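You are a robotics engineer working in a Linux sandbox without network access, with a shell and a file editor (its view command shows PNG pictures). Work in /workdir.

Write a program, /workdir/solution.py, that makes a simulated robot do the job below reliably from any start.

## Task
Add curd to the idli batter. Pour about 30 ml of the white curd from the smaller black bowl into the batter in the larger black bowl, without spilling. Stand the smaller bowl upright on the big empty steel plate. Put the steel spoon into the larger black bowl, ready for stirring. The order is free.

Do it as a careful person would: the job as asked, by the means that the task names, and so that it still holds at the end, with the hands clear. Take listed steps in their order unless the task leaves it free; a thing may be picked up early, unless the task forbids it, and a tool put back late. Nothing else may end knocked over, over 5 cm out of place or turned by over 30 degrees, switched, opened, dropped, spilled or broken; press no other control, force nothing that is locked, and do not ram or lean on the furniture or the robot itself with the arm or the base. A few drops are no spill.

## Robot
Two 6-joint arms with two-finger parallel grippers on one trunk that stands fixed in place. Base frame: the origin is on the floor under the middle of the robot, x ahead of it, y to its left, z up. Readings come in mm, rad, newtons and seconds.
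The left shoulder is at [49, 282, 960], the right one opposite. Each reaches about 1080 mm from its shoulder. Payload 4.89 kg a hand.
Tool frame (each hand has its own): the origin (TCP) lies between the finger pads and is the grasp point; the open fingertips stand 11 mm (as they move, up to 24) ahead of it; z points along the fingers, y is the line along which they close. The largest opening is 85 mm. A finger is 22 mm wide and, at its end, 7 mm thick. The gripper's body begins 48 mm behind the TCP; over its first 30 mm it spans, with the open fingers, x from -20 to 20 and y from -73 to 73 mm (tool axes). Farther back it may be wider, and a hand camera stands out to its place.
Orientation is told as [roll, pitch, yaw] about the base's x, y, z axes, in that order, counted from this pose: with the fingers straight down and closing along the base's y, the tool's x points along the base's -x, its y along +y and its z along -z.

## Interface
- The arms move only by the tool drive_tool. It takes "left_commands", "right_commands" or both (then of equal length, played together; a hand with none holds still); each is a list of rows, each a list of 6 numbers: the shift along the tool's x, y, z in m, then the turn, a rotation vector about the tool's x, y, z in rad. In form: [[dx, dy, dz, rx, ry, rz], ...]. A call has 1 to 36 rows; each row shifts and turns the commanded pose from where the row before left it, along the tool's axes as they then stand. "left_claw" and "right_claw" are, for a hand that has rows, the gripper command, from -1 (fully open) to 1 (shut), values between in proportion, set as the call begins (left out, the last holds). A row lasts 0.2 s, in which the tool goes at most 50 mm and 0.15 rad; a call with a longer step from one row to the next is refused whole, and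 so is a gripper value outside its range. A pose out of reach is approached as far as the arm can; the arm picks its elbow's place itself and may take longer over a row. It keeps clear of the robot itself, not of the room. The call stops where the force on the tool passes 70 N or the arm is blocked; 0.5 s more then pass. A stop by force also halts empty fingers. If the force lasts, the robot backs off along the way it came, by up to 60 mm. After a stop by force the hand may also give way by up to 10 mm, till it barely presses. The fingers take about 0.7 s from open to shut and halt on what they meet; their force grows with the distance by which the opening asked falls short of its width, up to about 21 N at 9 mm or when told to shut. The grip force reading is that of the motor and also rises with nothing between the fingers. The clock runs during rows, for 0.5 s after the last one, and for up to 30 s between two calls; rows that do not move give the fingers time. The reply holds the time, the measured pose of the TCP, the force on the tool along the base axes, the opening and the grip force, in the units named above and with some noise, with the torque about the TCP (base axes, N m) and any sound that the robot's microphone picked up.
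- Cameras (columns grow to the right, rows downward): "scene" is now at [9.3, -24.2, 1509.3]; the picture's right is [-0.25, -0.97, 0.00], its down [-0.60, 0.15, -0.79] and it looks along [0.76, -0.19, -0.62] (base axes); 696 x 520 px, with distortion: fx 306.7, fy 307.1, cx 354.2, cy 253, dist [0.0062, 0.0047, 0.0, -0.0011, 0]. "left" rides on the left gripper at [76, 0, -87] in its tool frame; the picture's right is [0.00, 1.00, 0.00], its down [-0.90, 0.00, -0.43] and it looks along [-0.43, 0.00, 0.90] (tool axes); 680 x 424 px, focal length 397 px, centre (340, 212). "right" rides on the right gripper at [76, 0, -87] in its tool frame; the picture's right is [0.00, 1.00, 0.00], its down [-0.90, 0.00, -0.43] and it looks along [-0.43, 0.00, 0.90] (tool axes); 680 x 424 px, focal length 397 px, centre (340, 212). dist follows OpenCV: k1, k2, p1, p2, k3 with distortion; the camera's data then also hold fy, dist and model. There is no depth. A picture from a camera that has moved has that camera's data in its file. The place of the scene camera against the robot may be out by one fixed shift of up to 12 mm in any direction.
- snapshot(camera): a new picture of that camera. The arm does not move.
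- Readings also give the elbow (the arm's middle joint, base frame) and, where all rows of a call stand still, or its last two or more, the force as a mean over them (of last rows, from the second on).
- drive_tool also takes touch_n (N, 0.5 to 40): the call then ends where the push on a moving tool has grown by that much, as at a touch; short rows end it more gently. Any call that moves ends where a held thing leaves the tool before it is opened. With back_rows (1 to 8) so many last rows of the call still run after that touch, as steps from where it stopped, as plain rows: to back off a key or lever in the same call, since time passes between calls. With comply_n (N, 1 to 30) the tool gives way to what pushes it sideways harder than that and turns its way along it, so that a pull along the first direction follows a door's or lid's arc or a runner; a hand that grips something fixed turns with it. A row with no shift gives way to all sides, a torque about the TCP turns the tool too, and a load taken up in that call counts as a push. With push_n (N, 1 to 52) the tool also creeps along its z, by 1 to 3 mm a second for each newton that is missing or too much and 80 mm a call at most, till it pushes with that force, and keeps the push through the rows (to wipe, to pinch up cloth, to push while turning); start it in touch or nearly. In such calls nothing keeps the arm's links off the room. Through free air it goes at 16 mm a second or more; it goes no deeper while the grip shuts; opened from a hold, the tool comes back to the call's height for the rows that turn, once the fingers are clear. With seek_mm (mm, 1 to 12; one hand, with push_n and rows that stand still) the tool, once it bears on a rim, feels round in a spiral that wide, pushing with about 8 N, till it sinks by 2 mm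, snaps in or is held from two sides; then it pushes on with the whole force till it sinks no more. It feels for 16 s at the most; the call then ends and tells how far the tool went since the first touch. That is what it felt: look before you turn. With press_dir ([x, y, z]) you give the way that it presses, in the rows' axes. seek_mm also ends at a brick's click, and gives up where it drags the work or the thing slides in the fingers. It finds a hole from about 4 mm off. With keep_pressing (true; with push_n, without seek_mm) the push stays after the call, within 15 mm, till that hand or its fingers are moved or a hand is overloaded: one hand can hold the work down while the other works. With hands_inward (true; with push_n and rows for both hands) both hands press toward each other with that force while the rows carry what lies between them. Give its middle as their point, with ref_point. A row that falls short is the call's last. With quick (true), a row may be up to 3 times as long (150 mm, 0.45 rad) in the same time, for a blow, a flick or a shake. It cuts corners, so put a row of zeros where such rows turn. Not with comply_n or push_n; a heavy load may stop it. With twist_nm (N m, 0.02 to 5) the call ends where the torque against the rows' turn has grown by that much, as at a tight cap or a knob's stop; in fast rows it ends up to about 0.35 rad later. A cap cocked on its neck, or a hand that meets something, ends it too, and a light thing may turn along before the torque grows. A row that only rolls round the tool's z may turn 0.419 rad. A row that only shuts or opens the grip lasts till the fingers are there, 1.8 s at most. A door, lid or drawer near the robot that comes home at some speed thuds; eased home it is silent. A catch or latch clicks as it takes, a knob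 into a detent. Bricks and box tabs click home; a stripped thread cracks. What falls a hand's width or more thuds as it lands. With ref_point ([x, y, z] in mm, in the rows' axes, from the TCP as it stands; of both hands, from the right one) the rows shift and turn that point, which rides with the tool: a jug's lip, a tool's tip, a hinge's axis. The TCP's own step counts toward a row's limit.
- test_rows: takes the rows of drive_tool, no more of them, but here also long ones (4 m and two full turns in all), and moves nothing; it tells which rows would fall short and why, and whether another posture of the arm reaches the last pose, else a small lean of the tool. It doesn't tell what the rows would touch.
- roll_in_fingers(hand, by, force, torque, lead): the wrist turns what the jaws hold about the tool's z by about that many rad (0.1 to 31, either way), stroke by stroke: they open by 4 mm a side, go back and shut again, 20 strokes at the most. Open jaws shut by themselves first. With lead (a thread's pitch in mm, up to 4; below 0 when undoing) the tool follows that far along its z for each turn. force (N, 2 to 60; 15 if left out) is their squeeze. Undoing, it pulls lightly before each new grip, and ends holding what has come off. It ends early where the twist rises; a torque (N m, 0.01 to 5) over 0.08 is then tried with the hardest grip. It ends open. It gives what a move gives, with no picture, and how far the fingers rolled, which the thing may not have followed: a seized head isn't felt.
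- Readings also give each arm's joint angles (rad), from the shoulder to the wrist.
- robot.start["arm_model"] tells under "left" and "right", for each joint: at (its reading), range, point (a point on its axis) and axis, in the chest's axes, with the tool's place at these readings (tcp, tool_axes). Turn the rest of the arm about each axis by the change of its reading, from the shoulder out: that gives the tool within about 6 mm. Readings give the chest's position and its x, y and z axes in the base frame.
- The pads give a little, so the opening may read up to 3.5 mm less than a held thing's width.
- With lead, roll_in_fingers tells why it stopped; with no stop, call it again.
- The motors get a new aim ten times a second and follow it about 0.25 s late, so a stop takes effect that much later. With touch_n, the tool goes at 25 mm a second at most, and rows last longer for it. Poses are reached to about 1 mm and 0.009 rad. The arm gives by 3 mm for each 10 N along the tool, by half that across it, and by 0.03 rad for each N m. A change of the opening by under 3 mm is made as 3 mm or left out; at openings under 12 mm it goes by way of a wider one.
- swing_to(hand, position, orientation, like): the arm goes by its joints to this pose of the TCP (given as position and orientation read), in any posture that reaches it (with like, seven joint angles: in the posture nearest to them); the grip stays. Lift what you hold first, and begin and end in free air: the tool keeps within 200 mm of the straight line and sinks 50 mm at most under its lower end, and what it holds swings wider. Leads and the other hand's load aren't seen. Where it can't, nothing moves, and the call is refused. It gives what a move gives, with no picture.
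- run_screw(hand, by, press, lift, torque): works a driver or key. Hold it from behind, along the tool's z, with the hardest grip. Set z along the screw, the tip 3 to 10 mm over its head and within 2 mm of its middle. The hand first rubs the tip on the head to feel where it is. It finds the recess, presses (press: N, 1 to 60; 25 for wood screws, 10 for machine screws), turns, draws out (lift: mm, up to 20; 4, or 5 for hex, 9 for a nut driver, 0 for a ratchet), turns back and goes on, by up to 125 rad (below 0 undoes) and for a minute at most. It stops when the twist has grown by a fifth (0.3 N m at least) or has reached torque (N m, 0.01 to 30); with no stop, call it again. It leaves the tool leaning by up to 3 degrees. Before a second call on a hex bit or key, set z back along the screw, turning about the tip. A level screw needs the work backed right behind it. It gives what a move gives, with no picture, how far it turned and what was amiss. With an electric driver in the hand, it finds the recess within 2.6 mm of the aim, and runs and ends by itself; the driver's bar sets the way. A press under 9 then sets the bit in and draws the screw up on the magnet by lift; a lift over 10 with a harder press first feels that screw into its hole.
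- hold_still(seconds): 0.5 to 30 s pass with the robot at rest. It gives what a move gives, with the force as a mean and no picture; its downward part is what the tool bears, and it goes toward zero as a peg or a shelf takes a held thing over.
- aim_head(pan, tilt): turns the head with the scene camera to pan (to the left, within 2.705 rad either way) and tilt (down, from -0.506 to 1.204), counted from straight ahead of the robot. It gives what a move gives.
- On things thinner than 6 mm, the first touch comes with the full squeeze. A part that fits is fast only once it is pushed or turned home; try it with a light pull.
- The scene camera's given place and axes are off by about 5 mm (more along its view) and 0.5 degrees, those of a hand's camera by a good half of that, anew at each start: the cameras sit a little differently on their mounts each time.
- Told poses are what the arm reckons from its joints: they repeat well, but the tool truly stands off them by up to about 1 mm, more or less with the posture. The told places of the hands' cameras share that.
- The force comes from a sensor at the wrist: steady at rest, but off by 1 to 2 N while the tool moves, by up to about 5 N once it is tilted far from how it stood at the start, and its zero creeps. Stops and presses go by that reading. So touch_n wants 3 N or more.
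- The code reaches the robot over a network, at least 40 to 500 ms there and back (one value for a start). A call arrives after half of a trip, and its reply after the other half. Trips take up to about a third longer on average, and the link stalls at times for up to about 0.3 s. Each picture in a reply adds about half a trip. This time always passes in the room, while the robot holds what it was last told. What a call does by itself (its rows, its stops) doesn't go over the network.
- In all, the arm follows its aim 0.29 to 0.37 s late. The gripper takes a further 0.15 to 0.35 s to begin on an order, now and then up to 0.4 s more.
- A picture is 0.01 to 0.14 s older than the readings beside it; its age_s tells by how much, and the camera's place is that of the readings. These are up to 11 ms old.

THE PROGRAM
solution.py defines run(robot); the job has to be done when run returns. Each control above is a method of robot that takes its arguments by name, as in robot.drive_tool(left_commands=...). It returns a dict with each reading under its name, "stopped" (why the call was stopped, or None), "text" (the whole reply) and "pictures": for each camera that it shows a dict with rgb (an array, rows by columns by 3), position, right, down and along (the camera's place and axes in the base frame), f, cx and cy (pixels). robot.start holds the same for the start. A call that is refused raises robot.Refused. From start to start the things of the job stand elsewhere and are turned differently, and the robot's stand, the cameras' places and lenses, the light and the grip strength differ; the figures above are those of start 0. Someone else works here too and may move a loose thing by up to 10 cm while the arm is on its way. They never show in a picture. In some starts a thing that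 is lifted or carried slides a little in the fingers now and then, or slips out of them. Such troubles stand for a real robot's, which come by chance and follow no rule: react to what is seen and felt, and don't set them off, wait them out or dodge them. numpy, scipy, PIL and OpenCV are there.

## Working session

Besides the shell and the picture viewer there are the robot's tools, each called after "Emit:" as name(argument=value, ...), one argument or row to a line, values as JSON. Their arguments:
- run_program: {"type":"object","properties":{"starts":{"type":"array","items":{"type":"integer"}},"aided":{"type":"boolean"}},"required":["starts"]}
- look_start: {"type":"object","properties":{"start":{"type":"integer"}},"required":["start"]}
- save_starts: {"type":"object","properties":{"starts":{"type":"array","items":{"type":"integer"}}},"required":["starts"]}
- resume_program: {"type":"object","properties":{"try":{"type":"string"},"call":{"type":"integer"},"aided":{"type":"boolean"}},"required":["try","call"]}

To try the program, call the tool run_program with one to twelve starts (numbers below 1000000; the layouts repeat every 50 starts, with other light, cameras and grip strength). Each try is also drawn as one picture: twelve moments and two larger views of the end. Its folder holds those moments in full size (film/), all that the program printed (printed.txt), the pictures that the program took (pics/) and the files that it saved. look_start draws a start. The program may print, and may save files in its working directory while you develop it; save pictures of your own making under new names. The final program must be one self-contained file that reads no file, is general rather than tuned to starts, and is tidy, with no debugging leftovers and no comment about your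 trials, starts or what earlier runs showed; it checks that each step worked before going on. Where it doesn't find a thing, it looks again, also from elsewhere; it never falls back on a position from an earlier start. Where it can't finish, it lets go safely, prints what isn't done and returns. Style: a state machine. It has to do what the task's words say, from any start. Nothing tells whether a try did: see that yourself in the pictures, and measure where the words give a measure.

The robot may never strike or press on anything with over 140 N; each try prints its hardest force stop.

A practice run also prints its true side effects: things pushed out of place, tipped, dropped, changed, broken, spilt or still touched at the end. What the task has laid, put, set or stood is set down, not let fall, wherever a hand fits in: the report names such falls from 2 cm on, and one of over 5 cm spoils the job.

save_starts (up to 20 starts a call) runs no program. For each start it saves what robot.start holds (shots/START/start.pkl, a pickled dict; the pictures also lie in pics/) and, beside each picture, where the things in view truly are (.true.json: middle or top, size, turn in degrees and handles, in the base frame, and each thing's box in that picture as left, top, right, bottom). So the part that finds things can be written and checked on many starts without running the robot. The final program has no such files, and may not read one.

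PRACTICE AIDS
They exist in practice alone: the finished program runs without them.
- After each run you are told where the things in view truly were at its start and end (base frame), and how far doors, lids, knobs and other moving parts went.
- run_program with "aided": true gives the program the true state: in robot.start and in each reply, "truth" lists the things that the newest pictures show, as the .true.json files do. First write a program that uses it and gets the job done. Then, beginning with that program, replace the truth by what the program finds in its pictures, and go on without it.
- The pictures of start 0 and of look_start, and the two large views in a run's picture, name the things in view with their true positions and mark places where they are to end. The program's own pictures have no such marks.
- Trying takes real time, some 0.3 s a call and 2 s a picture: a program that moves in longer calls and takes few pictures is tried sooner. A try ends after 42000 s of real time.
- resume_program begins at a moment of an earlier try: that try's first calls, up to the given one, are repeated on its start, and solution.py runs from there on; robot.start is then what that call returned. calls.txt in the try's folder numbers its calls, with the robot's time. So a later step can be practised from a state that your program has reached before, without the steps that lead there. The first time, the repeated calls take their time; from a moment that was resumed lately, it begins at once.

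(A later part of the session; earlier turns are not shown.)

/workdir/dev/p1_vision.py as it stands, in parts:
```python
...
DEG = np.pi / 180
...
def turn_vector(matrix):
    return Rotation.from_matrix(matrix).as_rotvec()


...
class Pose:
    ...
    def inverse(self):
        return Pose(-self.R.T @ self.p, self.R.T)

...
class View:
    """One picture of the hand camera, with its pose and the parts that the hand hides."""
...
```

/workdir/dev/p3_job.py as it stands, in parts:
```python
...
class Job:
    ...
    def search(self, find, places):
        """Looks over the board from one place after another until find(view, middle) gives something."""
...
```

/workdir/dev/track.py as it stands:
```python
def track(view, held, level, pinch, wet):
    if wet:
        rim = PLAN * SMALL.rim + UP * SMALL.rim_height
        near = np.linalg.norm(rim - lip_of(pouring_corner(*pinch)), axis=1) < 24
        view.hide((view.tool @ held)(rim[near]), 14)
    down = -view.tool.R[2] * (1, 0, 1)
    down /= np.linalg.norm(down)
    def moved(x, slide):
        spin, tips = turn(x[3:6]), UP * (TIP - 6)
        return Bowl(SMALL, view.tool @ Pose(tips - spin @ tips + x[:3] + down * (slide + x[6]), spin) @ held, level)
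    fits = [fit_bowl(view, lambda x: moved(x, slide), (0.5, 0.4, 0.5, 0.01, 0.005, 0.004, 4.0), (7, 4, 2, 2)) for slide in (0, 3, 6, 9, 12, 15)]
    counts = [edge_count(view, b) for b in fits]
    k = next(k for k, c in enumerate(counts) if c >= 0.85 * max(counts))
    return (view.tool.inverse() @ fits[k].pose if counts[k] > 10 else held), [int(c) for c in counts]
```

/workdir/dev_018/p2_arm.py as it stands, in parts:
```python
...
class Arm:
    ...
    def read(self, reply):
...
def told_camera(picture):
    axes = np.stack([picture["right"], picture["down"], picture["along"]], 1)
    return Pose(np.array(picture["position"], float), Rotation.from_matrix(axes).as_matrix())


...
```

```bash
cd /workdir; cat dev/p2_arm.py dev/p4_dev.py
```

```text
# ---------------------------------------------------------------- the arm

class Trouble(Exception):
    """A step went wrong in a way that the state machine may get over."""


class Arm:
    """One arm: its kinematics, its moves and its last readings."""

    def __init__(self, robot, side):
        self.robot, self.side = robot, side
        model = robot.start["arm_model"][side]
        chest = Pose(np.array(robot.start["chest position"]), np.array(robot.start["chest axes"]).T)
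        self.real = np.linalg.norm(model["axis"], axis=1) > 0.5
        axes = np.array(model["axis"])[self.real] @ chest.R.T
        self.axes = axes / np.linalg.norm(axes, axis=1, keepdims=True)
        self.points = chest(np.array(model["point"])[self.real])
        self.rest = np.array(model["at"])[self.real]
        self.limits = np.array(model["range"])[self.real]
        self.rest_tool = chest @ Pose(np.array(model["tcp"]), np.array(model["tool_axes"]).T)
        self.lowest_wrist = -np.inf
        self.read(robot.start)

    def read(self, reply):
        def own(name):
            return np.array(reply[f"{self.side}_{name}"], float)
        self.tool = Pose(own("position"), Rotation.from_euler("xyz", own("orientation")).as_matrix() @ FINGERS_DOWN)
        self.joints = own("joint angles")[self.real]
        self.opening = float(own("gripper_width"))
        self.force = own("contact_force")
        self.time = reply["t"]

    def forward(self, joints):
        """The tool's pose, and a point and the axis of each joint."""
        link = Pose(np.zeros(3), np.eye(3))
        points, axes = [], []
        for axis, point, angle in zip(self.axes, self.points, joints - self.rest):
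            points.append(link(point))
            axes.append(link.R @ axis)
            spin = turn(axis * angle)
            link = link @ Pose(point - spin @ point, spin)
        return link @ self.rest_tool, np.array(points), np.array(axes)

    def solve(self, pose, joints):
        """Joint angles for a pose, found from the given ones, and the wrist's height; or None."""
        for _ in range(25):
            tool, points, axes = self.forward(joints)
            error = np.concatenate([(pose.p - tool.p) / 300, cv2.Rodrigues(pose.R @ tool.R.T)[0].ravel()])
            if np.abs(error).max() < 2e-3:
                return joints, points[3:5, 2].min()
            jacobian = np.vstack([np.cross(axes, tool.p - points).T / 300, axes.T])
            change = jacobian.T @ np.linalg.solve(jacobian @ jacobian.T + 1e-3 * np.eye(6), error)
            joints = joints + change * min(1.0, 0.5 / max(np.abs(change).max(), 1e-9))
        return None

    def strain(self, poses, joints=None):
        """How near a run of poses comes to the arm's limits, from 0 (easy) to inf (beyond them).
        It starts from the given joints or, without any, as suits the first pose."""
        worst = 0.0
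        for pose in poses:
            found = self.solve(pose, self.rest if joints is None else joints)
            if found is None:
                return np.inf
            if joints is None:
                found[0][5] = wrap(found[0][5])
            joints, wrist = found
            spare = np.minimum(joints - self.limits[:, 0], self.limits[:, 1] - joints)
            spare = min(spare.min() - 0.12, abs(np.sin(joints[4])) - 0.3, (wrist - self.lowest_wrist) / 80)
            if spare < 0:
                return np.inf
            worst = max(worst, 1 - spare / 0.45)
        return worst

    def drive(self, rows, **options):
        """Plays rows; returns why they were stopped, or None."""
        for first in range(0, len(rows), 36):
            reply = self.robot.drive_tool(**{f"{self.side}_commands": rows[first:first + 36]}, **options)
            self.read(reply)
            if reply["stopped"]:
                log("stopped:", reply["stopped"][:70])
                return reply["stopped"]
        return None

    def rows(self, legs, step, angle, ease=True):
        """Rows along the legs, each a list of poses; the tool slows down at the end of each leg."""
        rows, here = [], self.tool
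        for leg in legs:
            poses = [here, *leg]
            marks = np.cumsum([0] + [max(np.linalg.norm(b.p - a.p) / step,
                                         np.linalg.norm(turn_vector(b.R @ a.R.T)) / angle, 1e-6)
                                     for a, b in zip(poses, poses[1:])])
            count = int(np.ceil(marks[-1])) + (2 if ease and marks[-1] > 0.4 else 0)
            speeds = np.minimum(np.minimum(np.arange(1, count + 1), np.arange(count, 0, -1)), 3 if ease else 1)
            for mark in speeds.cumsum() / speeds.sum() * marks[-1]:
                k = min(np.searchsorted(marks, mark), len(poses) - 1)
                there = poses[k - 1].toward(poses[k], (mark - marks[k - 1]) / (marks[k] - marks[k - 1]))
                change = here.inverse() @ there
                rows.append([*(change.p / 1000).tolist(), *turn_vector(change.R).tolist()])
                here = there
        return rows

    def move(self, *legs, step=40.0, angle=0.12, opening=None):
        """Goes through free air along the legs and checks that it got there."""
        options = {} if opening is None else {f"{self.side}_claw": 1 - opening / 42.5}
        stopped = self.drive(self.rows(legs, step, angle), **options)
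        miss = self.tool.inverse() @ legs[-1][-1]
        if stopped or np.linalg.norm(miss.p) > 6 or np.linalg.norm(turn_vector(miss.R)) > 0.05:
            raise Trouble(f"the {self.side} hand did not get where it should ({stopped or 'it fell short'})")

    def feel(self, goal, step, force=4.0):
        """Goes slowly toward a pose; returns whether a touch ended the move."""
        return self.drive(self.rows([[goal]], step, 0.05, ease=False), touch_n=force) is not None

    def grip(self, opening):
        self.drive([[0.0] * 6], **{f"{self.side}_claw": 1 - opening / 42.5})

    def wait(self, seconds):
        self.read(self.robot.hold_still(seconds=seconds))

    def route(self, goal, height, load=None):
        """Legs that take the tool (or its load, given in the tool frame) up to a height, across and
        down to the goal, turning about the vertical and bending inward as the arm needs; or None."""
        load = load or Pose(np.zeros(3), np.eye(3))
        start, end = self.tool @ load, goal @ load
        first, last = (pose.shifted(UP * max(0.0, height - pose.p[2])) for pose in (start, end))
        *_, z, w = Rotation.from_matrix(last.R @ first.R.T).as_quat()
        short = wrap(2 * np.arctan2(z, w))
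        spins = (short, short - np.copysign(2 * np.pi, short))
        for spin, inward, lead in itertools.product(spins, (0, 80, 160), (1.0, 0.4, 2.5)):
            unspun = Pose(last.p, turn(-UP * spin) @ last.R)
            across = [Pose(first.toward(last, part ** (1 / lead)).p - (inward * np.sin(np.pi * part), 0, 0),
                           turn(UP * spin * part) @ first.toward(unspun, part).R)
                      for part in np.linspace(0, 1, 8 + int(4 * abs(spin)))[1:]]
            legs = [[pose @ load.inverse() for pose in leg] for leg in ([first], across, [end])]
            if self.strain(itertools.chain(*legs[1:]), self.joints) < np.inf:
                return legs
        return None

    def travel(self, goal, height, load=None, **options):
        legs = self.route(goal, height, load)
        if legs is None:
            raise Trouble("no way leads to the next pose")
        self.move(*legs, **options)


# ---------------------------------------------------------------- the hand camera

def told_camera(picture):
    axes = np.stack([picture["right"], picture["down"], picture["along"]], 1)
    return Pose(np.array(picture["position"], float), Rotation.from_matrix(axes).as_matrix())


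class Eye:
    """The hand camera. From the bowls that it sees from several sides it learns how it truly
    sits on its mount and how high the board is."""

    def __init__(self, robot, arm):
        self.robot, self.arm = robot, arm
        self.mount = arm.tool.inverse() @ told_camera(robot.start["pictures"][arm.side])
        self.error = Pose(np.zeros(3), np.eye(3))
        self.board = BOARD_GUESS
        self.stands, self.sightings = [], []
        self.first_valid = 0        # the stands before this one have been left since

    def look(self):
        picture = self.robot.snapshot(camera=self.arm.side)["pictures"][self.arm.side]
        told = told_camera(picture)
        return View(picture, told @ self.error, told @ self.mount.inverse(), self.arm.opening)

    def look_at(self, target, distance, yaw, opening=85):
        """Looks at a point, as steeply as the arm can and with the hand near this yaw; or gives None."""
        for pitch, aside in itertools.product((0.35, 0.15, -0.05, -0.25), (0.0, 0.5, -0.5, 1.0, -1.0)):
            R = turn(UP * (yaw + aside)) @ turn([0, pitch, 0]) @ FINGERS_DOWN
            pose = Pose(target - R @ self.mount([0, 0, distance]), R)
            if self.arm.strain([pose]) < 0.7:
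                legs = self.arm.route(pose, self.board + CLEAR_HAND)
                if legs:
                    self.arm.move(*legs, opening=opening)
                    return self.look()
        return None

    def forget_stands(self):
        self.first_valid = len(self.stands)

    def learn(self, view, bowl):
        """Takes in a sighting of a bowl that stands on the board; returns it with its place bettered."""
        stand = next((k for k, place in enumerate(self.stands)
                      if k >= self.first_valid and apart(place, bowl.pose.p) < 12), len(self.stands))
        if stand == len(self.stands):
            self.stands.append(bowl.pose.p)
        self.sightings.append((stand, view.tool @ self.mount, view.camera.inverse()(bowl.pose.p)))
        count = 7 + 2 * len(self.stands)    # the mount's shift and turn, the board's height, the stands
        rows = [np.eye(7, count) / np.array([2.5, 2.5, 3.5, 0.005, 0.005, 0.005, 15.0])[:, None]]
        wanted = [rows[0][:, 6] * BOARD_GUESS]
        for k, told, local in self.sightings:
            row = np.zeros((3, count))
            row[:, :3], row[:, 3:6] = told.R, told.R @ np.cross(np.eye(3), local).T
            row[0, 7 + 2 * k] = row[1, 8 + 2 * k] = row[2, 6] = -1
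            distance = np.linalg.norm(local)
            ray = told.R @ local / distance
            along = np.outer(ray, ray)
            weight = (np.eye(3) - along) / 0.5 + along / (0.5 + (distance / 230) ** 2)
            rows.append(weight @ row)
            wanted.append(-weight @ told(local))
        x = np.linalg.lstsq(np.vstack(rows), np.concatenate(wanted), rcond=None)[0]
        self.error, self.board = Pose(x[:3], turn(x[3:6])), x[6]
        self.stands = [np.array([*place, self.board]) for place in x[7:].reshape(-1, 2)]
        log("learn", bowl.shape.name[:5], self.stands[stand], "level", bowl.level, bowl.rim_found, bowl.level_found, bowl.black)
        return replace(bowl, pose=upright(self.stands[stand], bowl.yaw))


import builtins, pickle
def truth(eye, name="small black bowl"):
    t = next((t for t in getattr(eye, "truth", None) or [] if t["name"] == name), None)
    return t and (t["centre"], t["tilt"])
_records = []
def _look(self):
    reply = self.robot.snapshot(camera=self.arm.side); self.truth = reply.get("truth")
    picture = reply["pictures"][self.arm.side]
    told = told_camera(picture)
    return View(picture, told @ self.error, told @ self.mount.inverse(), self.arm.opening)
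Eye.look = _look
def peek(job):
    job.eye.look()
    return truth(job.eye)
_file = open("log.txt", "w")
def log(*words):
    builtins.print(*(np.round(w, 2) if isinstance(w, (float, np.ndarray, np.floating)) else w for w in words), file=_file, flush=True)
    if any(k in str(words[0]) for k in ("POUR", "TOP", "curd", "SLID")) and not str(words[0]).endswith("]"):
        builtins.print(*(np.round(w, 2) if isinstance(w, (float, np.ndarray, np.floating)) else w for w in words))
def print(*words):
    builtins.print(*words); builtins.print("!!", *words, file=_file, flush=True)
_watch = Job.watch_bowl
def watch_bowl(self):
    before, d0 = self.held, self.depth()
    view, surface = _watch(self)
    t = truth(self.eye)
    off = t and (view.tool.inverse()(np.array(t[0])) - self.held(UP * 22))
    log("   true off", off, t and t[1], "of", self.present_tilt() / DEG)
    if d0 - self.depth() > 2 or (t and abs(off[2]) > 3):
        log("SLID", d0, self.depth(), off)
    _records.append(dict(camera=(view.camera.p, view.camera.R), tool=(view.tool.p, view.tool.R), before=(before.p, before.R), after=(self.held.p, self.held.R), truth=t, pinch=self.pinch, level=None if self.stirred else self.small.level, opening=self.arm.opening))
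    pickle.dump(_records, open("held.pkl", "wb"))
    return view, surface
Job.watch_bowl = watch_bowl
_locate = Job.locate_batter
def locate_batter(self, yaw):
    found = _locate(self, yaw)
    if found:
        self.first_level = getattr(self, "first_level", self.large.level)
        if self.stirred: log("TOP VIEW ml", LARGE.millilitres(self.first_level, self.large.level))
    return found
Job.locate_batter = locate_batter
```

```bash
cd /workdir; ls runs/020_start19 runs/020_start19/pics | head -80; cat runs/020_start19/log.txt | grep -v "^follow" | cut -c1-170
```

```text
runs/020_start19:
calls.txt
film
film.png
held.pkl
log.txt
pics
printed.txt
solution.py

runs/020_start19/pics:
000_left.json
000_left.png
000_right.json
000_right.png
000_scene.json
000_scene.png
004_left.json
004_left.png
006_left.json
006_left.png
009_left.json
009_left.png
012_left.json
012_left.png
015_left.json
015_left.png
018_left.json
018_left.png
021_left.json
021_left.png
025_left.json
025_left.png
028_left.json
028_left.png
030_left.json
030_left.png
034_left.json
034_left.png
039_left.json
039_left.png
043_left.json
043_left.png
046_left.json
046_left.png
056_left.json
056_left.png
058_left.json
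058_left.png
061_left.json
061_left.png
064_left.json
064_left.png
066_left.json
066_left.png
070_left.json
070_left.png
074_left.json
074_left.png
076_left.json
076_left.png
079_left.json
079_left.png
082_left.json
082_left.png
086_left.json
086_left.png
090_left.json
090_left.png
093_left.json
093_left.png
101_left.json
101_left.png
104_left.json
104_left.png
106_left.json
106_left.png
109_left.json
109_left.png
111_left.json
[0] park
[0] next_task
[0] find_plate
plate 0.95 1.0
[8] next_task
[8] find_batter
learn large [789.73 123.26 863.16] level 33.06 97 120 0.92
learn large [790.51 122.18 862.58] level 33.26 113 120 0.97
[17] find_curd
learn small [912.89 162.26 862.54] level 29.29 51 85 0.87
learn small [912.4  161.75 863.28] level 29.52 116 120 0.92
curd 93.03 93.03 0.0
[28] grip_bowl
pinches [(5.1, 1, 1, 15.7), (inf, 0, 0, 0.0)]
confirm small [ 2.55 -1.25 -0.23] 29.64 24 59 0.64 1.0
confirm small [-0.12  0.01 -0.1 ] 29.68 25 53 0.67 1.0
[42] lift_bowl
held depth 15.97 [ 0.69  0.25 -0.51]
surface 46 0.97 30.35 [0.02 0.67]
   true off [ 1.89 -0.27 -5.04] 2 of 0.53
SLID 15.62 15.97 [ 1.89 -0.27 -5.04]
held depth 15.78 [ 0.96  0.33 -0.54]
surface 46 0.99 30.28 [-0.31  0.75]
   true off [ 1.79 -0.32 -5.62] 2 of 0.83
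SLID 15.97 15.78 [ 1.79 -0.32 -5.62]
[46] aim
way -103.54 2.19
held depth 15.22 [ 1.45  0.33 -0.58]
surface 46 0.95 30.06 [0.34 0.24]
   true off [ 2.1   0.14 -5.41] 2 of 0.9
SLID 15.78 15.22 [ 2.1   0.14 -5.41]
confirm large [ 1.16 -0.48  1.  ] 33.45 49 66 0.95 1.0
[51] pour
held depth 14.62 [ 1.48  0.35 -0.58]
surface 37 0.52 15.15 [  1.33 -26.84]
   true off [ 1.39 -0.54 -6.13] 30 of 30.23
SLID 15.22 14.62 [ 1.39 -0.54 -6.13]
confirm large [0.18 2.06 0.54] 34.4 20 45 0.74 1.0
[66.3] POUR tilt 38.68 runny True 26.87 ([801.0, 168.0, 964.0], 38)
held depth 15.31 [ 1.84  0.34 -0.57]
surface 29 0.89 37.35 [-13.39   0.25]
   true off [ 1.87 -0.76 -5.57] 1 of 0.19
SLID 14.62 15.31 [ 1.87 -0.76 -5.57]
[73] stand_bowl
held depth 15.16 [ 2.07  0.37 -0.59]
surface 36 0.7 23.75 [ -4.12 -17.29]
   true off [ 2.65 -1.28 -5.77] 1 of 0.4
SLID 15.31 15.16 [ 2.65 -1.28 -5.77]
plate 0.92 0.34
stopped: stopped in row 10 (left hand): the force on the tool changed by as muc
set down True [-0.64  0.25  3.66] [ 0.  -0.3  1. ]
[93] check_bowl
confirm small [-3.07  0.28  3.42] None 84 0 0.7 0.77
plate 0.95 0.98
[97] next_task
[97] check_pour
surface 115 0.92 28.28 [-9.94 -9.76]
!! About 3 ml of curd have been poured.
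curd left 89.58 13.8
[100] next_task
[100] find_batter
learn large [790.07 122.16 863.24] level 33.25 116 120 0.95
TOP VIEW ml -0.06
[108] find_curd
surface 120 0.93 28.18 [-10.06  -9.72]
curd 93.03 89.12 13.85
[116] grip_bowl
pinches [(3.3, 1, 1, 21.5), (4.2, 1, -1, 21.5), (4.3, 0, -1, 21.8)]
confirm small [ 2.68 -0.23 -0.34] None 92 0 0.86 1.0
confirm small [ 0.63  0.43 -0.04] None 66 0 0.74 1.0
[129] lift_bowl
held depth 24.43 [ 0.62 -0.24 -0.13]
surface 26 0.85 37.43 [-10.87   3.89]
   true off [ 0.43 -0.94 -3.83] 2 of 0.35
SLID 22.44 24.43 [ 0.43 -0.94 -3.83]
held depth 24.25 [ 0.79 -0.24 -0.13]
surface 28 0.8 27.19 [ -6.06 -10.74]
   true off [ 1.52 -1.54 -3.8 ] 2 of 0.51
SLID 24.43 24.25 [ 1.52 -1.54 -3.8 ]
[133] aim
way -102.99 3.0
held depth 24.0 [ 1.14 -0.26 -0.12]
surface 29 0.77 25.42 [ -5.08 -13.29]
   true off [ 0.9  -1.07 -4.14] 2 of 0.74
SLID 24.25 24.0 [ 0.9  -1.07 -4.14]
confirm large [ 1.34 -0.3   0.28] 33.43 48 66 0.94 1.0
[139] pour
held depth 23.58 [ 1.02 -0.2  -0.15]
surface 84 0.47 5.96 [ 17.2  -29.77]
   true off [ 1.59 -0.64 -4.4 ] 29 of 30.19
SLID 24.0 23.58 [ 1.59 -0.64 -4.4 ]
confirm large [0.52 1.95 0.66] 34.34 20 47 0.8 1.0
[154.7] POUR tilt 38.68 runny True 33.04 ([801.0, 168.0, 962.0], 37)
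held depth 24.21 [ 1.39 -0.17 -0.15]
surface 26 0.87 42.72 [-15.12   9.95]
   true off [ 1.56 -1.45 -3.46] 1 of 0.28
SLID 23.58 24.21 [ 1.56 -1.45 -3.46]
[161] stand_bowl
held depth 23.52 [ 1.24 -0.08 -0.2 ]
surface 57 0.68 9.68 [  8.16 -31.37]
   true off [ 1.33 -1.05 -4.24] 1 of 0.18
SLID 24.21 23.52 [ 1.33 -1.05 -4.24]
plate 0.96 0.35
stopped: stopped in row 10 (left hand): the force on the tool changed by as muc
set down True [ 0.98 -0.45  4.43] [ 0.3 -0.3  1. ]
[181] check_bowl
confirm small [-0.62 -1.12  3.88] None 100 0 0.83 0.87
plate 0.96 0.99
[185] next_task
[185] check_pour
surface 120 0.85 28.94 [-6.97 -6.46]
!! About 2 ml of curd have been poured.
curd left 91.38 9.46
[188] next_task
[188] find_batter
learn large [790.24 121.82 863.21] level 33.27 117 118 0.95
TOP VIEW ml 0.03
[196] find_curd
surface 120 0.88 28.77 [-6.78 -6.38]
curd 93.03 90.55 9.27
[204] grip_bowl
pinches [(3.4, 1, 1, 19.4), (3.7, 1, -1, 19.4), (7.7, 2, -1, 14.0)]
confirm small [ 2.73 -1.47  0.23] None 81 0 0.76 0.98
confirm small [ 0.43  0.3  -0.14] None 63 0 0.7 1.0
[218] lift_bowl
held depth 21.43 [ 0.46  0.24 -0.08]
surface 36 0.48 9.18 [  4.14 -32.73]
   true off [ 1.91 -0.15 -4.51] 2 of 0.38
SLID 20.16 21.43 [ 1.91 -0.15 -4.51]
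held depth 20.56 [ 0.57  0.23 -0.13]
surface 42 0.52 8.92 [  3.22 -33.61]
   true off [ 2.28 -0.43 -5.2 ] 3 of 1.03
SLID 21.43 20.56 [ 2.28 -0.43 -5.2 ]
[222] aim
way -101.76 3.13
held depth 20.83 [ 1.04  0.18 -0.09]
surface 37 0.65 19.62 [ -1.97 -20.39]
   true off [ 2.18 -0.68 -4.69] 2 of 0.51
SLID 20.56 20.83 [ 2.18 -0.68 -4.69]
confirm large [1.62 0.11 0.34] 33.43 49 66 0.93 1.0
[228] pour
held depth 20.07 [ 1.28  0.21 -0.12]
surface 36 0.59 19.13 [ -1.5  -22.03]
   true off [ 1.2  -0.92 -5.26] 29 of 29.62
SLID 20.83 20.07 [ 1.2  -0.92 -5.26]
confirm large [0.04 1.97 0.96] 33.48 22 48 0.81 1.0
[244.2] POUR tilt 40.6 runny True 22.07 ([800.0, 168.0, 963.0], 40)
held depth 20.7 [ 1.61  0.23 -0.12]
surface 29 0.83 38.63 [-15.74   2.45]
   true off [ 1.72 -0.95 -4.96] 1 of 0.39
SLID 20.07 20.7 [ 1.72 -0.95 -4.96]
[251] stand_bowl
held depth 20.07 [ 1.48  0.32 -0.19]
surface 39 0.56 12.61 [  3.25 -30.9 ]
   true off [ 2.26 -1.01 -5.61] 1 of 0.36
SLID 20.7 20.07 [ 2.26 -1.01 -5.61]
plate 0.97 0.35
stopped: stopped in row 10 (left hand): the force on the tool changed by as muc
set down True [0.22 0.19 3.63] [ 0.2 -0.6  0.7]
[270] check_bowl
confirm small [-2.69  0.6   3.89] None 99 0 0.82 0.87
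plate 0.95 0.99
[275] next_task
[275] check_pour
surface 120 0.79 27.34 [ -9.57 -10.04]
!! About 8 ml of curd have been poured.
curd left 85.22 13.74
[278] next_task
[278] find_spoon
learn large [789.42 122.4  863.19] level 33.27 117 120 0.96
TOP VIEW ml 0.06
spoon 0.73 [ 0.4 -2.   4. ]
[286] grip_spoon
spoon plans [  inf  1.    0.17 -1.  ]
spoon 0.76 [ 0.4 -2.   4. ]
spoon -0.01 [3.6 4.4 4. ]
!! grip_spoon: the spoon is not under the fingers
[297] recover
[300] next_task
[300] find_spoon
learn large [789.5  122.36 863.2 ] level 33.27 115 120 0.96
TOP VIEW ml 0.04
spoon 0.68 [ 2.8 -1.2  4. ]
[308] grip_spoon
spoon plans [  inf  1.    0.64 -1.  ]
spoon 0.71 [ 2. -2.  4.]
spoon 0.76 [ 2.8 -1.2  4. ]
stopped: stopped in row 9 (left hand): the force on the tool changed by as much
touch True [0.52 0.28 4.4 ] [ 0.3 -0.1  0.4]
!! grip_spoon: the fingertips did not come down on the board beside the handle
[323] recover
[325] next_task
[325] find_spoon
learn large [789.45 122.38 863.24] level 33.27 115 120 0.96
TOP VIEW ml 0.04
spoon 0.72 [ 0.4 -0.4  4. ]
[334] grip_spoon
spoon plans [  inf  1.    0.55 -1.  ]
spoon 0.7 [ 1.2 -0.4  4. ]
spoon 0.73 [ 2.  -1.2  4. ]
stopped: stopped in row 9 (left hand): the force on the tool changed by as much
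touch True [ 0.06 -0.24  4.26] [0.3 0.  1.1]
!! grip_spoon: the fingertips did not come down on the board beside the handle
[349] recover
[351] next_task
[351] find_spoon
learn large [789.48 122.36 863.21] level 33.27 114 120 0.96
TOP VIEW ml 0.09
spoon 0.71 [ 0.4 -0.4  4. ]
[359] grip_spoon
spoon plans [  inf  1.    0.55 -1.  ]
spoon 0.7 [ 1.2 -0.4  4. ]
spoon 0.71 [ 2.8 -1.2  4. ]
stopped: stopped in row 8 (left hand): the force on the tool changed by as much
touch True [ 0.26 -0.34  4.49] [ 0.1 -0.3  0.6]
!! grip_spoon: the fingertips did not come down on the board beside the handle
[374] recover
[376] next_task
[376] find_spoon
learn large [789.49 122.34 863.21] level 33.27 115 120 0.96
TOP VIEW ml 0.03
spoon 0.72 [ 2.  -0.4  4. ]
[385] grip_spoon
spoon plans [  inf  1.    0.83 -1.  ]
spoon 0.72 [ 0.4 -0.4  4. ]
spoon 0.73 [ 2.  -0.4  4. ]
stopped: stopped in row 8 (left hand): the force on the tool changed by as much
touch True [-0.02  0.36  4.39] [ 0.1 -0.5  0.9]
!! grip_spoon: the fingertips did not come down on the board beside the handle
[400] recover
[402] next_task
[402] find_spoon
learn large [789.48 122.37 863.16] level 33.26 115 120 0.96
TOP VIEW ml -0.0
spoon 0.72 [ 0.4 -1.2  4. ]
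[410] grip_spoon
spoon plans [  inf  1.    0.83 -1.  ]
spoon 0.71 [ 2. -2.  4.]
spoon 0.72 [ 2.  -1.2  4. ]
stopped: stopped in row 10 (left hand): the force on the tool changed by as muc
touch True [-0.16  0.39  4.34] [ 0.7 -0.4  1.1]
!! grip_spoon: the fingertips did not come down on the board beside the handle
[426] recover
[428] next_task
[428] find_spoon
learn large [789.46 122.35 863.15] level 33.27 115 120 0.96
TOP VIEW ml 0.03
spoon 0.73 [ 1.2 -1.2  4. ]
[437] grip_spoon
spoon plans [  inf  1.    0.48 -1.  ]
spoon 0.69 [ 0.4 -2.   4. ]
spoon 0.63 [ 2.8 -0.4  4. ]
stopped: stopped in row 8 (left hand): the force on the tool changed by as much
touch True [0.19 0.38 4.55] [ 0.2 -0.4  0.7]
!! grip_spoon: the fingertips did not come down on the board beside the handle
[452] recover
[454] next_task
[454] find_spoon
[454] recover
[454] next_task
[454] finish
!! Not done: making sure of the amount poured.
!! Not done: putting the spoon into the large bowl.
```

```bash
cd /workdir; cat dev/mont.py dev/off.py dev/t_runny.py; grep -n "snapshot" runs/020_start19/calls.txt | head -30; python dev/mont.py 3 0.75 runs/020_start19/pics/0{18,21,28,30,34,39,43,46,56}_left.png
```

```text
import sys,glob
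from PIL import Image, ImageDraw
def mont(files,out,cols=2,scale=1.0,crop=None):
    ims=[Image.open(f).convert('RGB') for f in files]
    if crop: ims=[i.crop(crop) for i in ims]
    w=int(max(i.width for i in ims)*scale); h=int(max(i.height for i in ims)*scale)
    W=Image.new('RGB',(w*cols,h*((len(ims)+cols-1)//cols)))
    for k,i in enumerate(ims):
        i=i.resize((int(i.width*scale),int(i.height*scale)),Image.LANCZOS)
        ImageDraw.Draw(i).text((3,3),'/'.join(files[k].split('/')[-3:]).replace('/pics',''),fill=(0,255,0))
        W.paste(i,(w*(k%cols),h*(k//cols)))
    W.save(out)
if __name__=='__main__':
    mont(sys.argv[3:],'m.png',int(sys.argv[1]),float(sys.argv[2]))
import sys,pickle,glob,json,time
src=''.join(open(f'dev/{p}.py').read() for p in ('p1_vision','p2_arm','p3_job','p4_dev'))
exec(compile(src,'sol','exec'))
np.set_printoptions(precision=2,suppress=True,linewidth=200)
class Fake:
    class Refused(Exception): pass
    def __init__(s,n): s.start=pickle.load(open(f'shots/{n}/start.pkl','rb'))
def truths(s):
    T={}
    for f in glob.glob(f'shots/{s}/pics/*.true.json'):
        for t in json.load(open(f))['things']: T[t['name']]=t
    return T
def load_view(path,opening=85,error=None):
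    d=json.load(open(path.replace('.png','.json'))); d['rgb']=cv2.imread(path)[:,:,::-1].copy()
    MOUNT=Pose(np.array([76.3,0,-86.5]),Rotation.from_matrix(np.array([[0,1,0],[-0.903,0,-0.4295],[-0.4295,0,0.903]]).T).as_matrix())
    c=told_camera(d)
    return View(d,c if error is None else c@error,c@MOUNT.inverse(),opening)
exec(open('dev/off.py').read())
import builtins
log=lambda *w: builtins.print('   ',*(np.round(x,2) if not isinstance(x,(str,type(None))) else x for x in w),end='')
c=np.pi/4; lip=lip_of(c)
if len(sys.argv)<2:
  for s in range(10,56,5):
    g=np.tan(s*DEG)*heading(c)[:2]; print(s, round(Surface(44-g@lip[:2],g).millilitres,1))
out=[]
for run,side,hand,depth,level,pics in [('018_start4',2,1,14.5,29.94,(24,26,30)),('018_start7',2,1,15,29.6,(24,26,30)),('018_start9',2,1,19,25.3,(24,27,31)),('018_start10',2,1,17,27.2,(41,44,48)),('015_start1',2,1,19,25.5,(24,26,30)),('015_start2',2,1,11,26,(27,27,31)),('015_start6',2,1,19,25.5,(24,26,30)),('017_start4',2,-1,14.5,29.94,(27,27,31))]:
    held=wall_pinch(side,hand,depth).inverse()
    try: vs=[load_view(f'runs/{run}/pics/{n:03d}_left.png',2.5) for n in pics]
    except Exception as e: print(run,e); continue
    v=vs[1]
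    def slid(x):
        spin, tips = turn(x[3:6]), UP * (TIP - 6)
        return Bowl(SMALL, v.tool @ Pose(tips - spin @ tips + x[:3], spin) @ held, level+x[6])
    b=fit_bowl(v,slid,(3,3,4,.02,.02,.02,1),(16,10,6,3,2,2)); held=v.tool.inverse()@b.pose
    builtins.print(run,b.rim_found,b.level_found,round(b.level,1),end='')
    for v in vs[1:]:
        b=Bowl(SMALL,v.tool@held); s=curd_surface(v,b)
        builtins.print(' =>',s and (round(s.slant/DEG,1),round(s.millilitres,1)),end='')
    builtins.print()
    im=(v.rgb[:,:,::-1]**0.7*255).astype(np.uint8).copy()
    for q in bowl_edges(v,b)[0][:120]: cv2.circle(im,tuple(int(round(a)) for a in q),1,(0,255,0),-1)
    if s:
        h=np.full(120,25.)
        for _ in range(8): P=PLAN*SMALL.inside(h)[:,None]; h=s.height(P)
        for q in v.project(b.pose(P+UP*h[:,None])): cv2.circle(im,tuple(int(round(a)) for a in q),1,(0,0,255),-1)
    im=im[100:400,300:620] if hand<0 else im[100:400,60:380]
    im=cv2.resize(im,None,fx=1.2,fy=1.2); cv2.putText(im,run,(5,20),0,.7,(255,255,0),2); out.append(im)
while len(out)%4: out.append(out[0]*0)
cv2.imwrite('m.png',np.vstack([np.hstack(out[k:k+4]) for k in range(0,len(out),4)]))
3:3 8.0 s snapshot
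5:5 12.8 s snapshot
7:7 17.2 s snapshot
9:9 21.6 s snapshot
11:11 27.9 s snapshot
13:13 34.9 s snapshot
16:16 39.8 s snapshot
19:19 44.0 s snapshot
21:21 46.9 s snapshot
23:23 51.0 s snapshot
26:26 57.0 s snapshot
29:29 66.6 s snapshot
32:32 73.3 s snapshot
34:34 79.7 s snapshot
41:41 97.0 s snapshot
43:43 100.2 s snapshot
45:45 108.0 s snapshot
47:47 116.0 s snapshot
49:49 121.7 s snapshot
52:52 126.5 s snapshot
55:55 130.8 s snapshot
57:57 133.6 s snapshot
59:59 139.6 s snapshot
62:62 145.5 s snapshot
65:65 155.1 s snapshot
68:68 161.8 s snapshot
70:70 168.1 s snapshot
77:77 185.4 s snapshot
79:79 188.5 s snapshot
81:81 196.5 s snapshot
```

View /workdir/m.png

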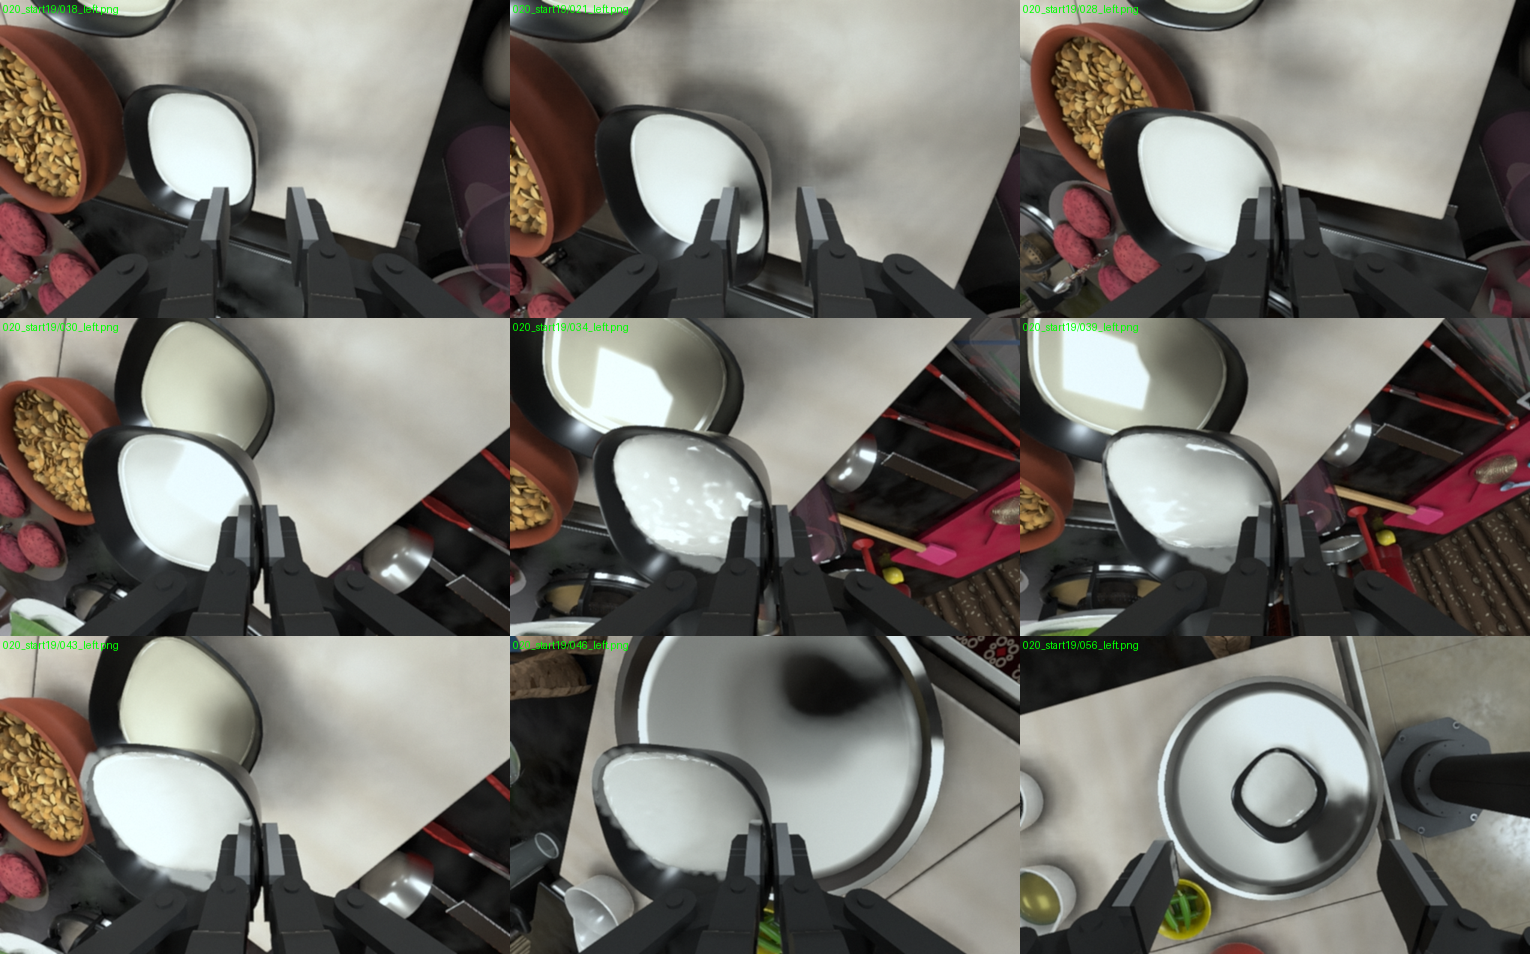

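```bash
cd /workdir; for r in runs/019_* runs/020_*; do echo "== $r"; grep -E "^learn|POUR|^curd|TOP|^touch|^set down" $r/log.txt | cut -c1-110 | awk '/^learn/{n++; if(n>5) next} {print}' | head -14; done
```

```text
== runs/019_start11
learn large [597.88 117.06 873.01] level 33.1 55 58 0.97
learn large [598.02 119.33 873.23] level 33.03 118 120 1.0
learn small [784.8  246.76 873.3 ] level 25.9 70 120 0.88
learn small [784.47 247.51 872.91] level 26.06 82 120 0.94
curd 77.28 77.28 0.0
learn small [784.81 247.19 868.8 ] level 26.23 50 64 1.0
[61.7] POUR tilt 71.81 runny False 6.57 ([589.0, 153.0, 973.0], 72)
set down True [0.57 0.52 3.55] [ 0.4 -0.3 -0.5]
curd left 40.48 36.44
TOP VIEW ml 15.54
touch True [ 0.05  0.17 -0.61] [ 0.   0.  -0.1]
== runs/019_start12
learn large [784.65 154.23 862.99] level 32.57 96 80 0.86
learn large [781.35 154.12 863.09] level 33.14 116 120 0.86
learn small [934.5  234.92 863.05] level 28.86 95 84 1.0
learn small [934.72 233.32 864.47] level 29.06 100 120 0.94
curd 90.89 90.89 0.0
learn small [934.85 233.49 866.92] level 29.23 31 57 1.0
[57.2] POUR tilt 57.81 runny False 9.23 ([768.0, 192.0, 968.0], 57)
set down True [-0.1   0.53  3.62] [0.6 0.5 0.5]
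curd left 65.16 28.56
TOP VIEW ml 6.98
curd 90.89 65.14 28.81
[133.0] POUR tilt 61.87 runny False 31.11 ([767.0, 188.0, 968.0], 60)
set down True [0.14 0.05 2.9 ] [ 0.4 -0.1 -0.3]
curd left 45.54 31.4
== runs/019_start13
learn large [794.06 207.87 873.46] level 33.07 110 90 0.94
learn large [793.26 205.26 873.28] level 33.28 117 120 0.98
learn small [949.7  170.09 873.25] level 27.42 69 78 0.79
learn small [950.93 170.53 872.38] level 27.66 115 120 0.93
curd 84.38 84.38 0.0
learn small [950.41 170.06 868.69] level 27.6 36 65 1.0
[62.0] POUR tilt 63.71 runny False 7.53 ([794.0, 165.0, 969.0], 63)
set down True [-0.23  0.19  5.48] [-0.3 -1.5  1. ]
curd left 48.4 33.39
TOP VIEW ml 14.82
touch True [-0.43  0.   -0.71] [0.  0.1 0.8]
== runs/019_start14
learn large [671.74 208.49 865.69] level 32.84 85 120 0.94
learn large [674.2  206.78 864.33] level 33.04 117 120 0.97
learn small [864.19 164.67 864.35] level 26.44 62 94 1.0
learn small [864.05 163.75 865.19] level 26.75 94 120 0.92
curd 80.33 80.33 0.0
learn small [864.15 163.83 866.1 ] level 26.8 32 61 1.0
[58.7] POUR tilt 68.33 runny False 10.2 ([647.0, 226.0, 969.0], 67)
set down True [-0.43  0.31  1.39] [ 0.1 -1.1 -1.1]
curd left 50.44 34.29
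TOP VIEW ml 12.61
touch True [-0.27 -0.17  1.3 ] [ 0.5 -0.5 -0.9]
== runs/019_start7
learn large [734.7  158.32 870.01] level 32.84 102 106 0.9
learn large [730.8  160.18 869.68] level 33.08 117 120 0.93
learn small [878.86 167.68 869.76] level 29.47 90 89 0.99
learn small [878.11 168.13 869.74] level 29.64 101 120 0.85
curd 93.58 93.58 0.0
learn small [878.14 168.07 867.92] level 29.84 54 53 1.0
[55.5] POUR tilt 40.83 runny True 25.26 ([724.0, 210.0, 966.0], 40)
set down True [ 0.4  -0.17  3.54] [ 0.2 -0.3 -0.3]
curd left 56.48 5.92
TOP VIEW ml 23.3
touch True [ 0.13  0.08 -0.02] [0.1 0.5 0.4]
TOP VIEW ml 23.26
touch True [-0.35 -0.45 -0.32] [0.1 0.1 0.4]
== runs/019_start8
learn large [694.19 198.6  869.52] level 33.0 101 119 0.88
learn large [693.49 196.61 868.74] level 33.21 115 120 0.93
learn small [863.32 272.89 868.72] level 29.44 55 92 1.0
learn small [863.2  273.71 867.94] level 29.61 104 120 0.97
curd 93.46 93.46 0.0
[55.6] POUR tilt 40.86 runny True 25.58 ([673.0, 242.0, 965.0], 40)
set down True [0.11 0.34 3.52] [ 0.4 -0.8  1.6]
curd left 57.98 6.17
learn large [693.29 196.9  867.93] level 36.29 118 120 0.86
TOP VIEW ml 23.24
touch True [-0.61 -0.24 -0.03] [0.4 0.1 1.2]
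== runs/020_start15
learn large [809.41 215.21 874.51] level 32.91 109 120 0.95
learn large [814.29 212.44 874.1 ] level 33.17 117 120 0.98
learn small [960.18 208.61 874.22] level 29.55 62 81 0.92
learn small [960.86 208.43 874.27] level 29.86 116 120 0.94
curd 94.64 94.64 0.0
learn large [814.75 212.26 874.25] level 33.15 118 120 0.98
curd 94.64 94.63 0.0
[110.8] POUR tilt 57.63 runny False 9.76 ([802.0, 255.0, 969.0], 55)
set down True [ 0.08 -0.22  4.46] [-1.3  0.2 -0.8]
curd left 59.52 30.4
TOP VIEW ml 33.09
touch True [-0.31  0.22 -2.6 ] [-0.1 -0.3  0.6]
== runs/020_start16
learn large [786.38  72.8  873.77] level 32.92 79 110 0.88
learn large [790.6   71.77 873.31] level 33.06 114 120 0.96
learn small [822.59 198.66 873.38] level 27.04 89 120 1.0
learn small [823.15 199.26 871.88] level 27.3 90 120 0.96
curd 82.8 82.8 0.0
learn small [823.35 199.03 868.49] level 27.42 45 63 0.94
[63.1] POUR tilt 67.02 runny False 8.64 ([791.0, 109.0, 969.0], 66)
set down True [0.38 0.66 3.55] [-0.6  0.1  0.7]
curd left 47.08 39.42
TOP VIEW ml 33.0
touch True [-0.29  0.58 -0.19] [ 0.5 -0.1  0.8]
== runs/020_start17
learn large [699.96 231.57 873.17] level 33.04 94 120 0.82
learn large [700.25 229.82 872.52] level 33.16 116 120 0.87
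learn small [861.92 238.17 872.55] level 26.37 64 95 0.98
learn small [861.97 239.56 870.77] level 26.63 114 120 0.96
curd 79.81 79.81 0.0
[62.9] POUR tilt 69.82 runny False 8.47 ([687.0, 267.0, 973.0], 69)
set down True [-0.05  0.65  3.47] [ 0.2  1.  -0.1]
curd left 42.77 29.2
learn large [700.31 231.72 870.81] level 35.08 117 120 0.87
TOP VIEW ml 14.3
touch True [ 0.71 -0.09 -2.81] [0.4 0.  0.4]
TOP VIEW ml 14.3
touch True [ 0.33  0.24 -2.8 ] [-0.3 -0.2  0.6]
== runs/020_start18
learn large [714.29 165.31 861.18] level 32.83 107 103 0.93
learn large [714.2  168.01 860.92] level 33.14 118 120 0.97
learn small [834.78 183.4  860.89] level 26.99 106 112 0.99
learn small [835.02 182.92 861.2 ] level 27.23 93 120 0.92
curd 82.45 82.45 0.0
learn small [835.09 182.75 865.2 ] level 27.33 62 57 1.0
[59.7] POUR tilt 42.99 runny True 26.05 ([701.0, 211.0, 965.0], 43)
set down True [-0.   -0.49  3.78] [ 0.3 -0.7  1.3]
curd left 52.24 6.01
TOP VIEW ml 13.42
TOP VIEW ml 13.48
touch True [0.17 0.71 2.99] [0.1 0.  0.6]
TOP VIEW ml 13.58
touch True [-0.26  0.41  2.68] [-0.1 -0.2  1.2]
== runs/020_start19
learn large [789.73 123.26 863.16] level 33.06 97 120 0.92
learn large [790.51 122.18 862.58] level 33.26 113 120 0.97
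learn small [912.89 162.26 862.54] level 29.29 51 85 0.87
learn small [912.4  161.75 863.28] level 29.52 116 120 0.92
curd 93.03 93.03 0.0
[66.3] POUR tilt 38.68 runny True 26.87 ([801.0, 168.0, 964.0], 38)
set down True [-0.64  0.25  3.66] [ 0.  -0.3  1. ]
curd left 89.58 13.8
learn large [790.07 122.16 863.24] level 33.25 116 120 0.95
TOP VIEW ml -0.06
curd 93.03 89.12 13.85
[154.7] POUR tilt 38.68 runny True 33.04 ([801.0, 168.0, 962.0], 37)
set down True [ 0.98 -0.45  4.43] [ 0.3 -0.3  1. ]
curd left 91.38 9.46
== runs/020_start2
learn large [703.43 250.79 867.24] level 33.06 91 120 0.83
learn large [704.49 251.93 867.16] level 33.17 117 120 0.94
learn small [858.01 278.92 867.2 ] level 25.52 57 90 0.96
learn small [858.07 278.3  868.01] level 25.53 107 120 0.94
curd 74.96 74.96 0.0
learn small [858.13 278.39 868.52] level 25.56 50 61 0.99
[62.8] POUR tilt 46.27 runny True 27.42 ([674.0, 290.0, 964.0], 45)
set down True [ 0.15 -0.2   4.31] [0.6 0.  1.4]
curd left 47.26 6.81
TOP VIEW ml 14.23
touch True [-0.05  0.21 -0.42] [0.3 0.6 1.3]
== runs/020_start5
learn large [733.43 164.24 867.9 ] level 32.74 111 90 0.89
learn large [732.88 165.56 868.15] level 33.26 117 120 0.96
learn small [895.19 209.99 868.11] level 29.78 70 88 0.88
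learn small [895.78 209.22 868.57] level 29.79 109 120 0.83
curd 94.32 94.32 0.0
learn small [895.78 209.18 867.69] level 29.88 55 57 1.0
[58.4] POUR tilt 57.81 runny False 9.85 ([728.0, 207.0, 967.0], 57)
set down True [-0.24  0.68  4.36] [-0.7 -0.6 -0.1]
curd left 54.94 31.74
TOP VIEW ml 37.32
touch True [-0.41 -0.02  0.2 ] [-0.5 -0.1  0.8]
TOP VIEW ml 37.17
touch True [ 0.09  0.3  -0.01] [0.  0.3 0.6]
TOP VIEW ml 37.14
== runs/020_start60
learn large [698.85 159.27 867.78] level 32.88 111 114 0.92
learn large [696.27 159.89 867.37] level 33.11 117 120 0.97
learn small [835.05 233.31 867.36] level 27.95 114 102 0.98
learn small [834.91 233.5  867.22] level 28.14 94 120 0.94
curd 86.59 86.59 0.0
learn small [834.82 233.55 867.45] level 28.22 32 61 1.0
set down True [ 0.15 -0.15 -0.17] [0.3 0.5 1.4]
curd 86.59 86.59 0.0
[114.6] POUR tilt 63.56 runny False 10.08 ([682.0, 197.0, 967.0], 63)
set down True [0.58 0.13 4.08] [-0.6 -0.3  0.4]
curd left 50.36 33.24
TOP VIEW ml 33.24
touch True [-0.3   0.11  0.04] [-0.1  0.   1.1]
```

```bash
cd /workdir; cat dev/t_track.py; cat dev/t_list.py; cat runs/020_start19/pics/034_left.json; sed -n 20,32p runs/020_start19/calls.txt
```

```text
exec(open('dev/off.py').read())
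exec(open("dev/track.py").read())
import builtins
log=lambda *w: None
P=builtins.print
def load(run):
    recs=pickle.load(open(f'runs/{run}/held.pkl','rb')); files=sorted(glob.glob(f'runs/{run}/pics/*_left.json')); k=0
    for r in recs:
        cam=Pose(*r['camera'])
        while True:
            d=json.load(open(files[k])); k+=1; c=told_camera(d)
            if np.linalg.norm(c.p-cam.p)<7 and np.linalg.norm(turn_vector(c.R@cam.R.T))<0.03: 
                if k<len(files):
                    c2=told_camera(json.load(open(files[k])))
                    if np.linalg.norm(c2.p-cam.p)<15 and r is recs[0] and False: continue
                break
        d['rgb']=cv2.imread(files[k-1].replace('.json','.png'))[:,:,::-1].copy()
        yield r,files[k-1][-13:-10],(lambda d=d,cam=cam,r=r: View(d,cam,Pose(*r['tool']),r['opening']))
out=[]
for run in sys.argv[1:]:
    held=None; last=None
    for r,name,mk in load(run):
        v=mk(); before=Pose(*r['before'])
        if last is None or np.linalg.norm(before.p-last)>1e-6: held=before; P('--',run)
        last=r['after'][0]
        t0=time.time()
        held,info=track(v,held,r['level'],r['pinch'],r['level'] is None)
        t=r['truth']; true=v.tool.inverse()(np.array(t[0])) if t else np.zeros(3)
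        P(name,info,'old off',np.round(true-Pose(*r['after'])(UP*22),1),'new off',np.round(true-held(UP*22),1),'tilt',t and t[1],'%.1f'%(np.arccos((v.tool@held).R[2,2])/DEG),'depth %.1f'%(TIP+WALL/2-held(lip_of(r['pinch'][0]*np.pi/2))[2]),'%.2fs'%(time.time()-t0))
        im=(v.rgb[:,:,::-1]**0.7*255).astype(np.uint8).copy()
        q,_,ok=bowl_edges(v,Bowl(SMALL,v.tool@held,r['level']))
        for a in q[ok&v.sees(q)]: cv2.circle(im,tuple(int(round(b)) for b in a),1,(0,255,0),-1)
        im=im[100:400,300:620] if r['pinch'][1]<0 else im[100:400,60:380]
        im=im.copy(); cv2.putText(im,run[4:]+':'+name,(5,20),0,.6,(255,255,0),2); out.append(im)
out=out[:24]
while len(out)%6: out.append(out[0]*0)
cv2.imwrite('m.png',np.vstack([np.hstack(out[k:k+6]) for k in range(0,len(out),6)]))
exec(open('dev/off.py').read())
import os
for r in sorted(glob.glob('runs/*')):
    out=[]
    for f in sorted(glob.glob(r+'/pics/*_left.json')):
        d=json.load(open(f))
        a=np.degrees(np.arccos(-d['along'][2]))
        if a>38: out.append(f"{os.path.basename(f)[:3]}:{a:.0f}")
    if out: print(r[5:], ' '.join(out))
{"position": [684.0, 144.8, 1054.3], "right": [-0.4588, 0.8879, 0.0334], "down": [0.623, 0.2947, 0.7246], "along": [0.6336, 0.3532, -0.6884], "f": 397.1, "cx": 340.0, "cy": 212.0, "age_s": 0.14}20 46.5 s drive_tool
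21 46.9 s snapshot
22 50.6 s drive_tool
23 51.0 s snapshot
24 53.3 s drive_tool
25 56.6 s drive_tool
26 57.0 s snapshot
27 60.9 s drive_tool
28 66.3 s hold_still
29 66.6 s snapshot
30 70.0 s drive_tool
31 72.9 s hold_still
32 73.3 s snapshot
```

```bash
cd /workdir; cat > dev/t_test.py <<'EOF'
exec(open('dev/off.py').read())
import builtins,re
log=lambda *w: None
P=builtins.print
def load(run):
    recs=pickle.load(open(f'runs/{run}/held.pkl','rb')); files=sorted(glob.glob(f'runs/{run}/pics/*_left.json')); k=0
    for r in recs:
        cam=Pose(*r['camera'])
        while True:
            d=json.load(open(files[k])); k+=1; c=told_camera(d)
            if np.linalg.norm(c.p-cam.p)<12 and np.linalg.norm(turn_vector(c.R@cam.R.T))<0.03: break
        yield r,files,k-1
def mkview(f,r,error=None):
    d=json.load(open(f)); d['rgb']=cv2.imread(f.replace('.json','.png'))[:,:,::-1].copy()
    return d
cases=[]
for run in sorted(glob.glob('runs/019_*')+glob.glob('runs/02*')):
    run=run[5:]
    try: L=open(f'runs/{run}/log.txt').read()
    except: continue
    pours=re.findall(r'POUR tilt ([\d.]+) runny (\w+) (\S+)',L); curd=float(re.search(r'\ncurd ([\d.]+)',L).group(1)); n=0
    for r,files,k in load(run):
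        held=Pose(*r['after']); tool=Pose(*r['tool']); cam=Pose(*r['camera'])
        if 25<np.arccos((tool@held).R[2,2])/DEG<35 and n<len(pours):
            d=mkview(files[k],r); v=View(d,cam,tool,r['opening'])
            err=told_camera(d).inverse()@cam; mount=tool.inverse()@cam
            d2=mkview(files[k+1],r); c2=told_camera(d2)@err; v2=View(d2,c2,c2@mount.inverse(),r['opening'])
            cases.append(dict(run=run,n=n,view=v,view2=v2,held=held,pinch=r['pinch'],curd=curd,pour=pours[n])); n+=1
EOF
cat > dev/t_test1.py <<'EOF'
exec(open('dev/t_test.py').read())
out=[]
for c in cases:
    if c['n']: continue
    row=[]
    for v in (c['view'],c['view2']):
        im=(v.rgb[:,:,::-1]**0.8*255).astype(np.uint8).copy()
        im=im[110:380,310:600] if c['pinch'][1]<0 else im[110:380,80:370]
        im=im.copy(); cv2.putText(im,c['run'][4:]+' '+c['pour'][1]+' %.0f'%c['curd'],(5,18),0,.55,(0,255,255),2); row.append(im)
    out.append(np.hstack(row))
while len(out)%3: out.append(out[0]*0)
cv2.imwrite('m.png',np.vstack([np.hstack(out[k:k+3]) for k in range(0,len(out),3)]))
EOF
python dev/t_test1.py
```

```text
(no output)
```

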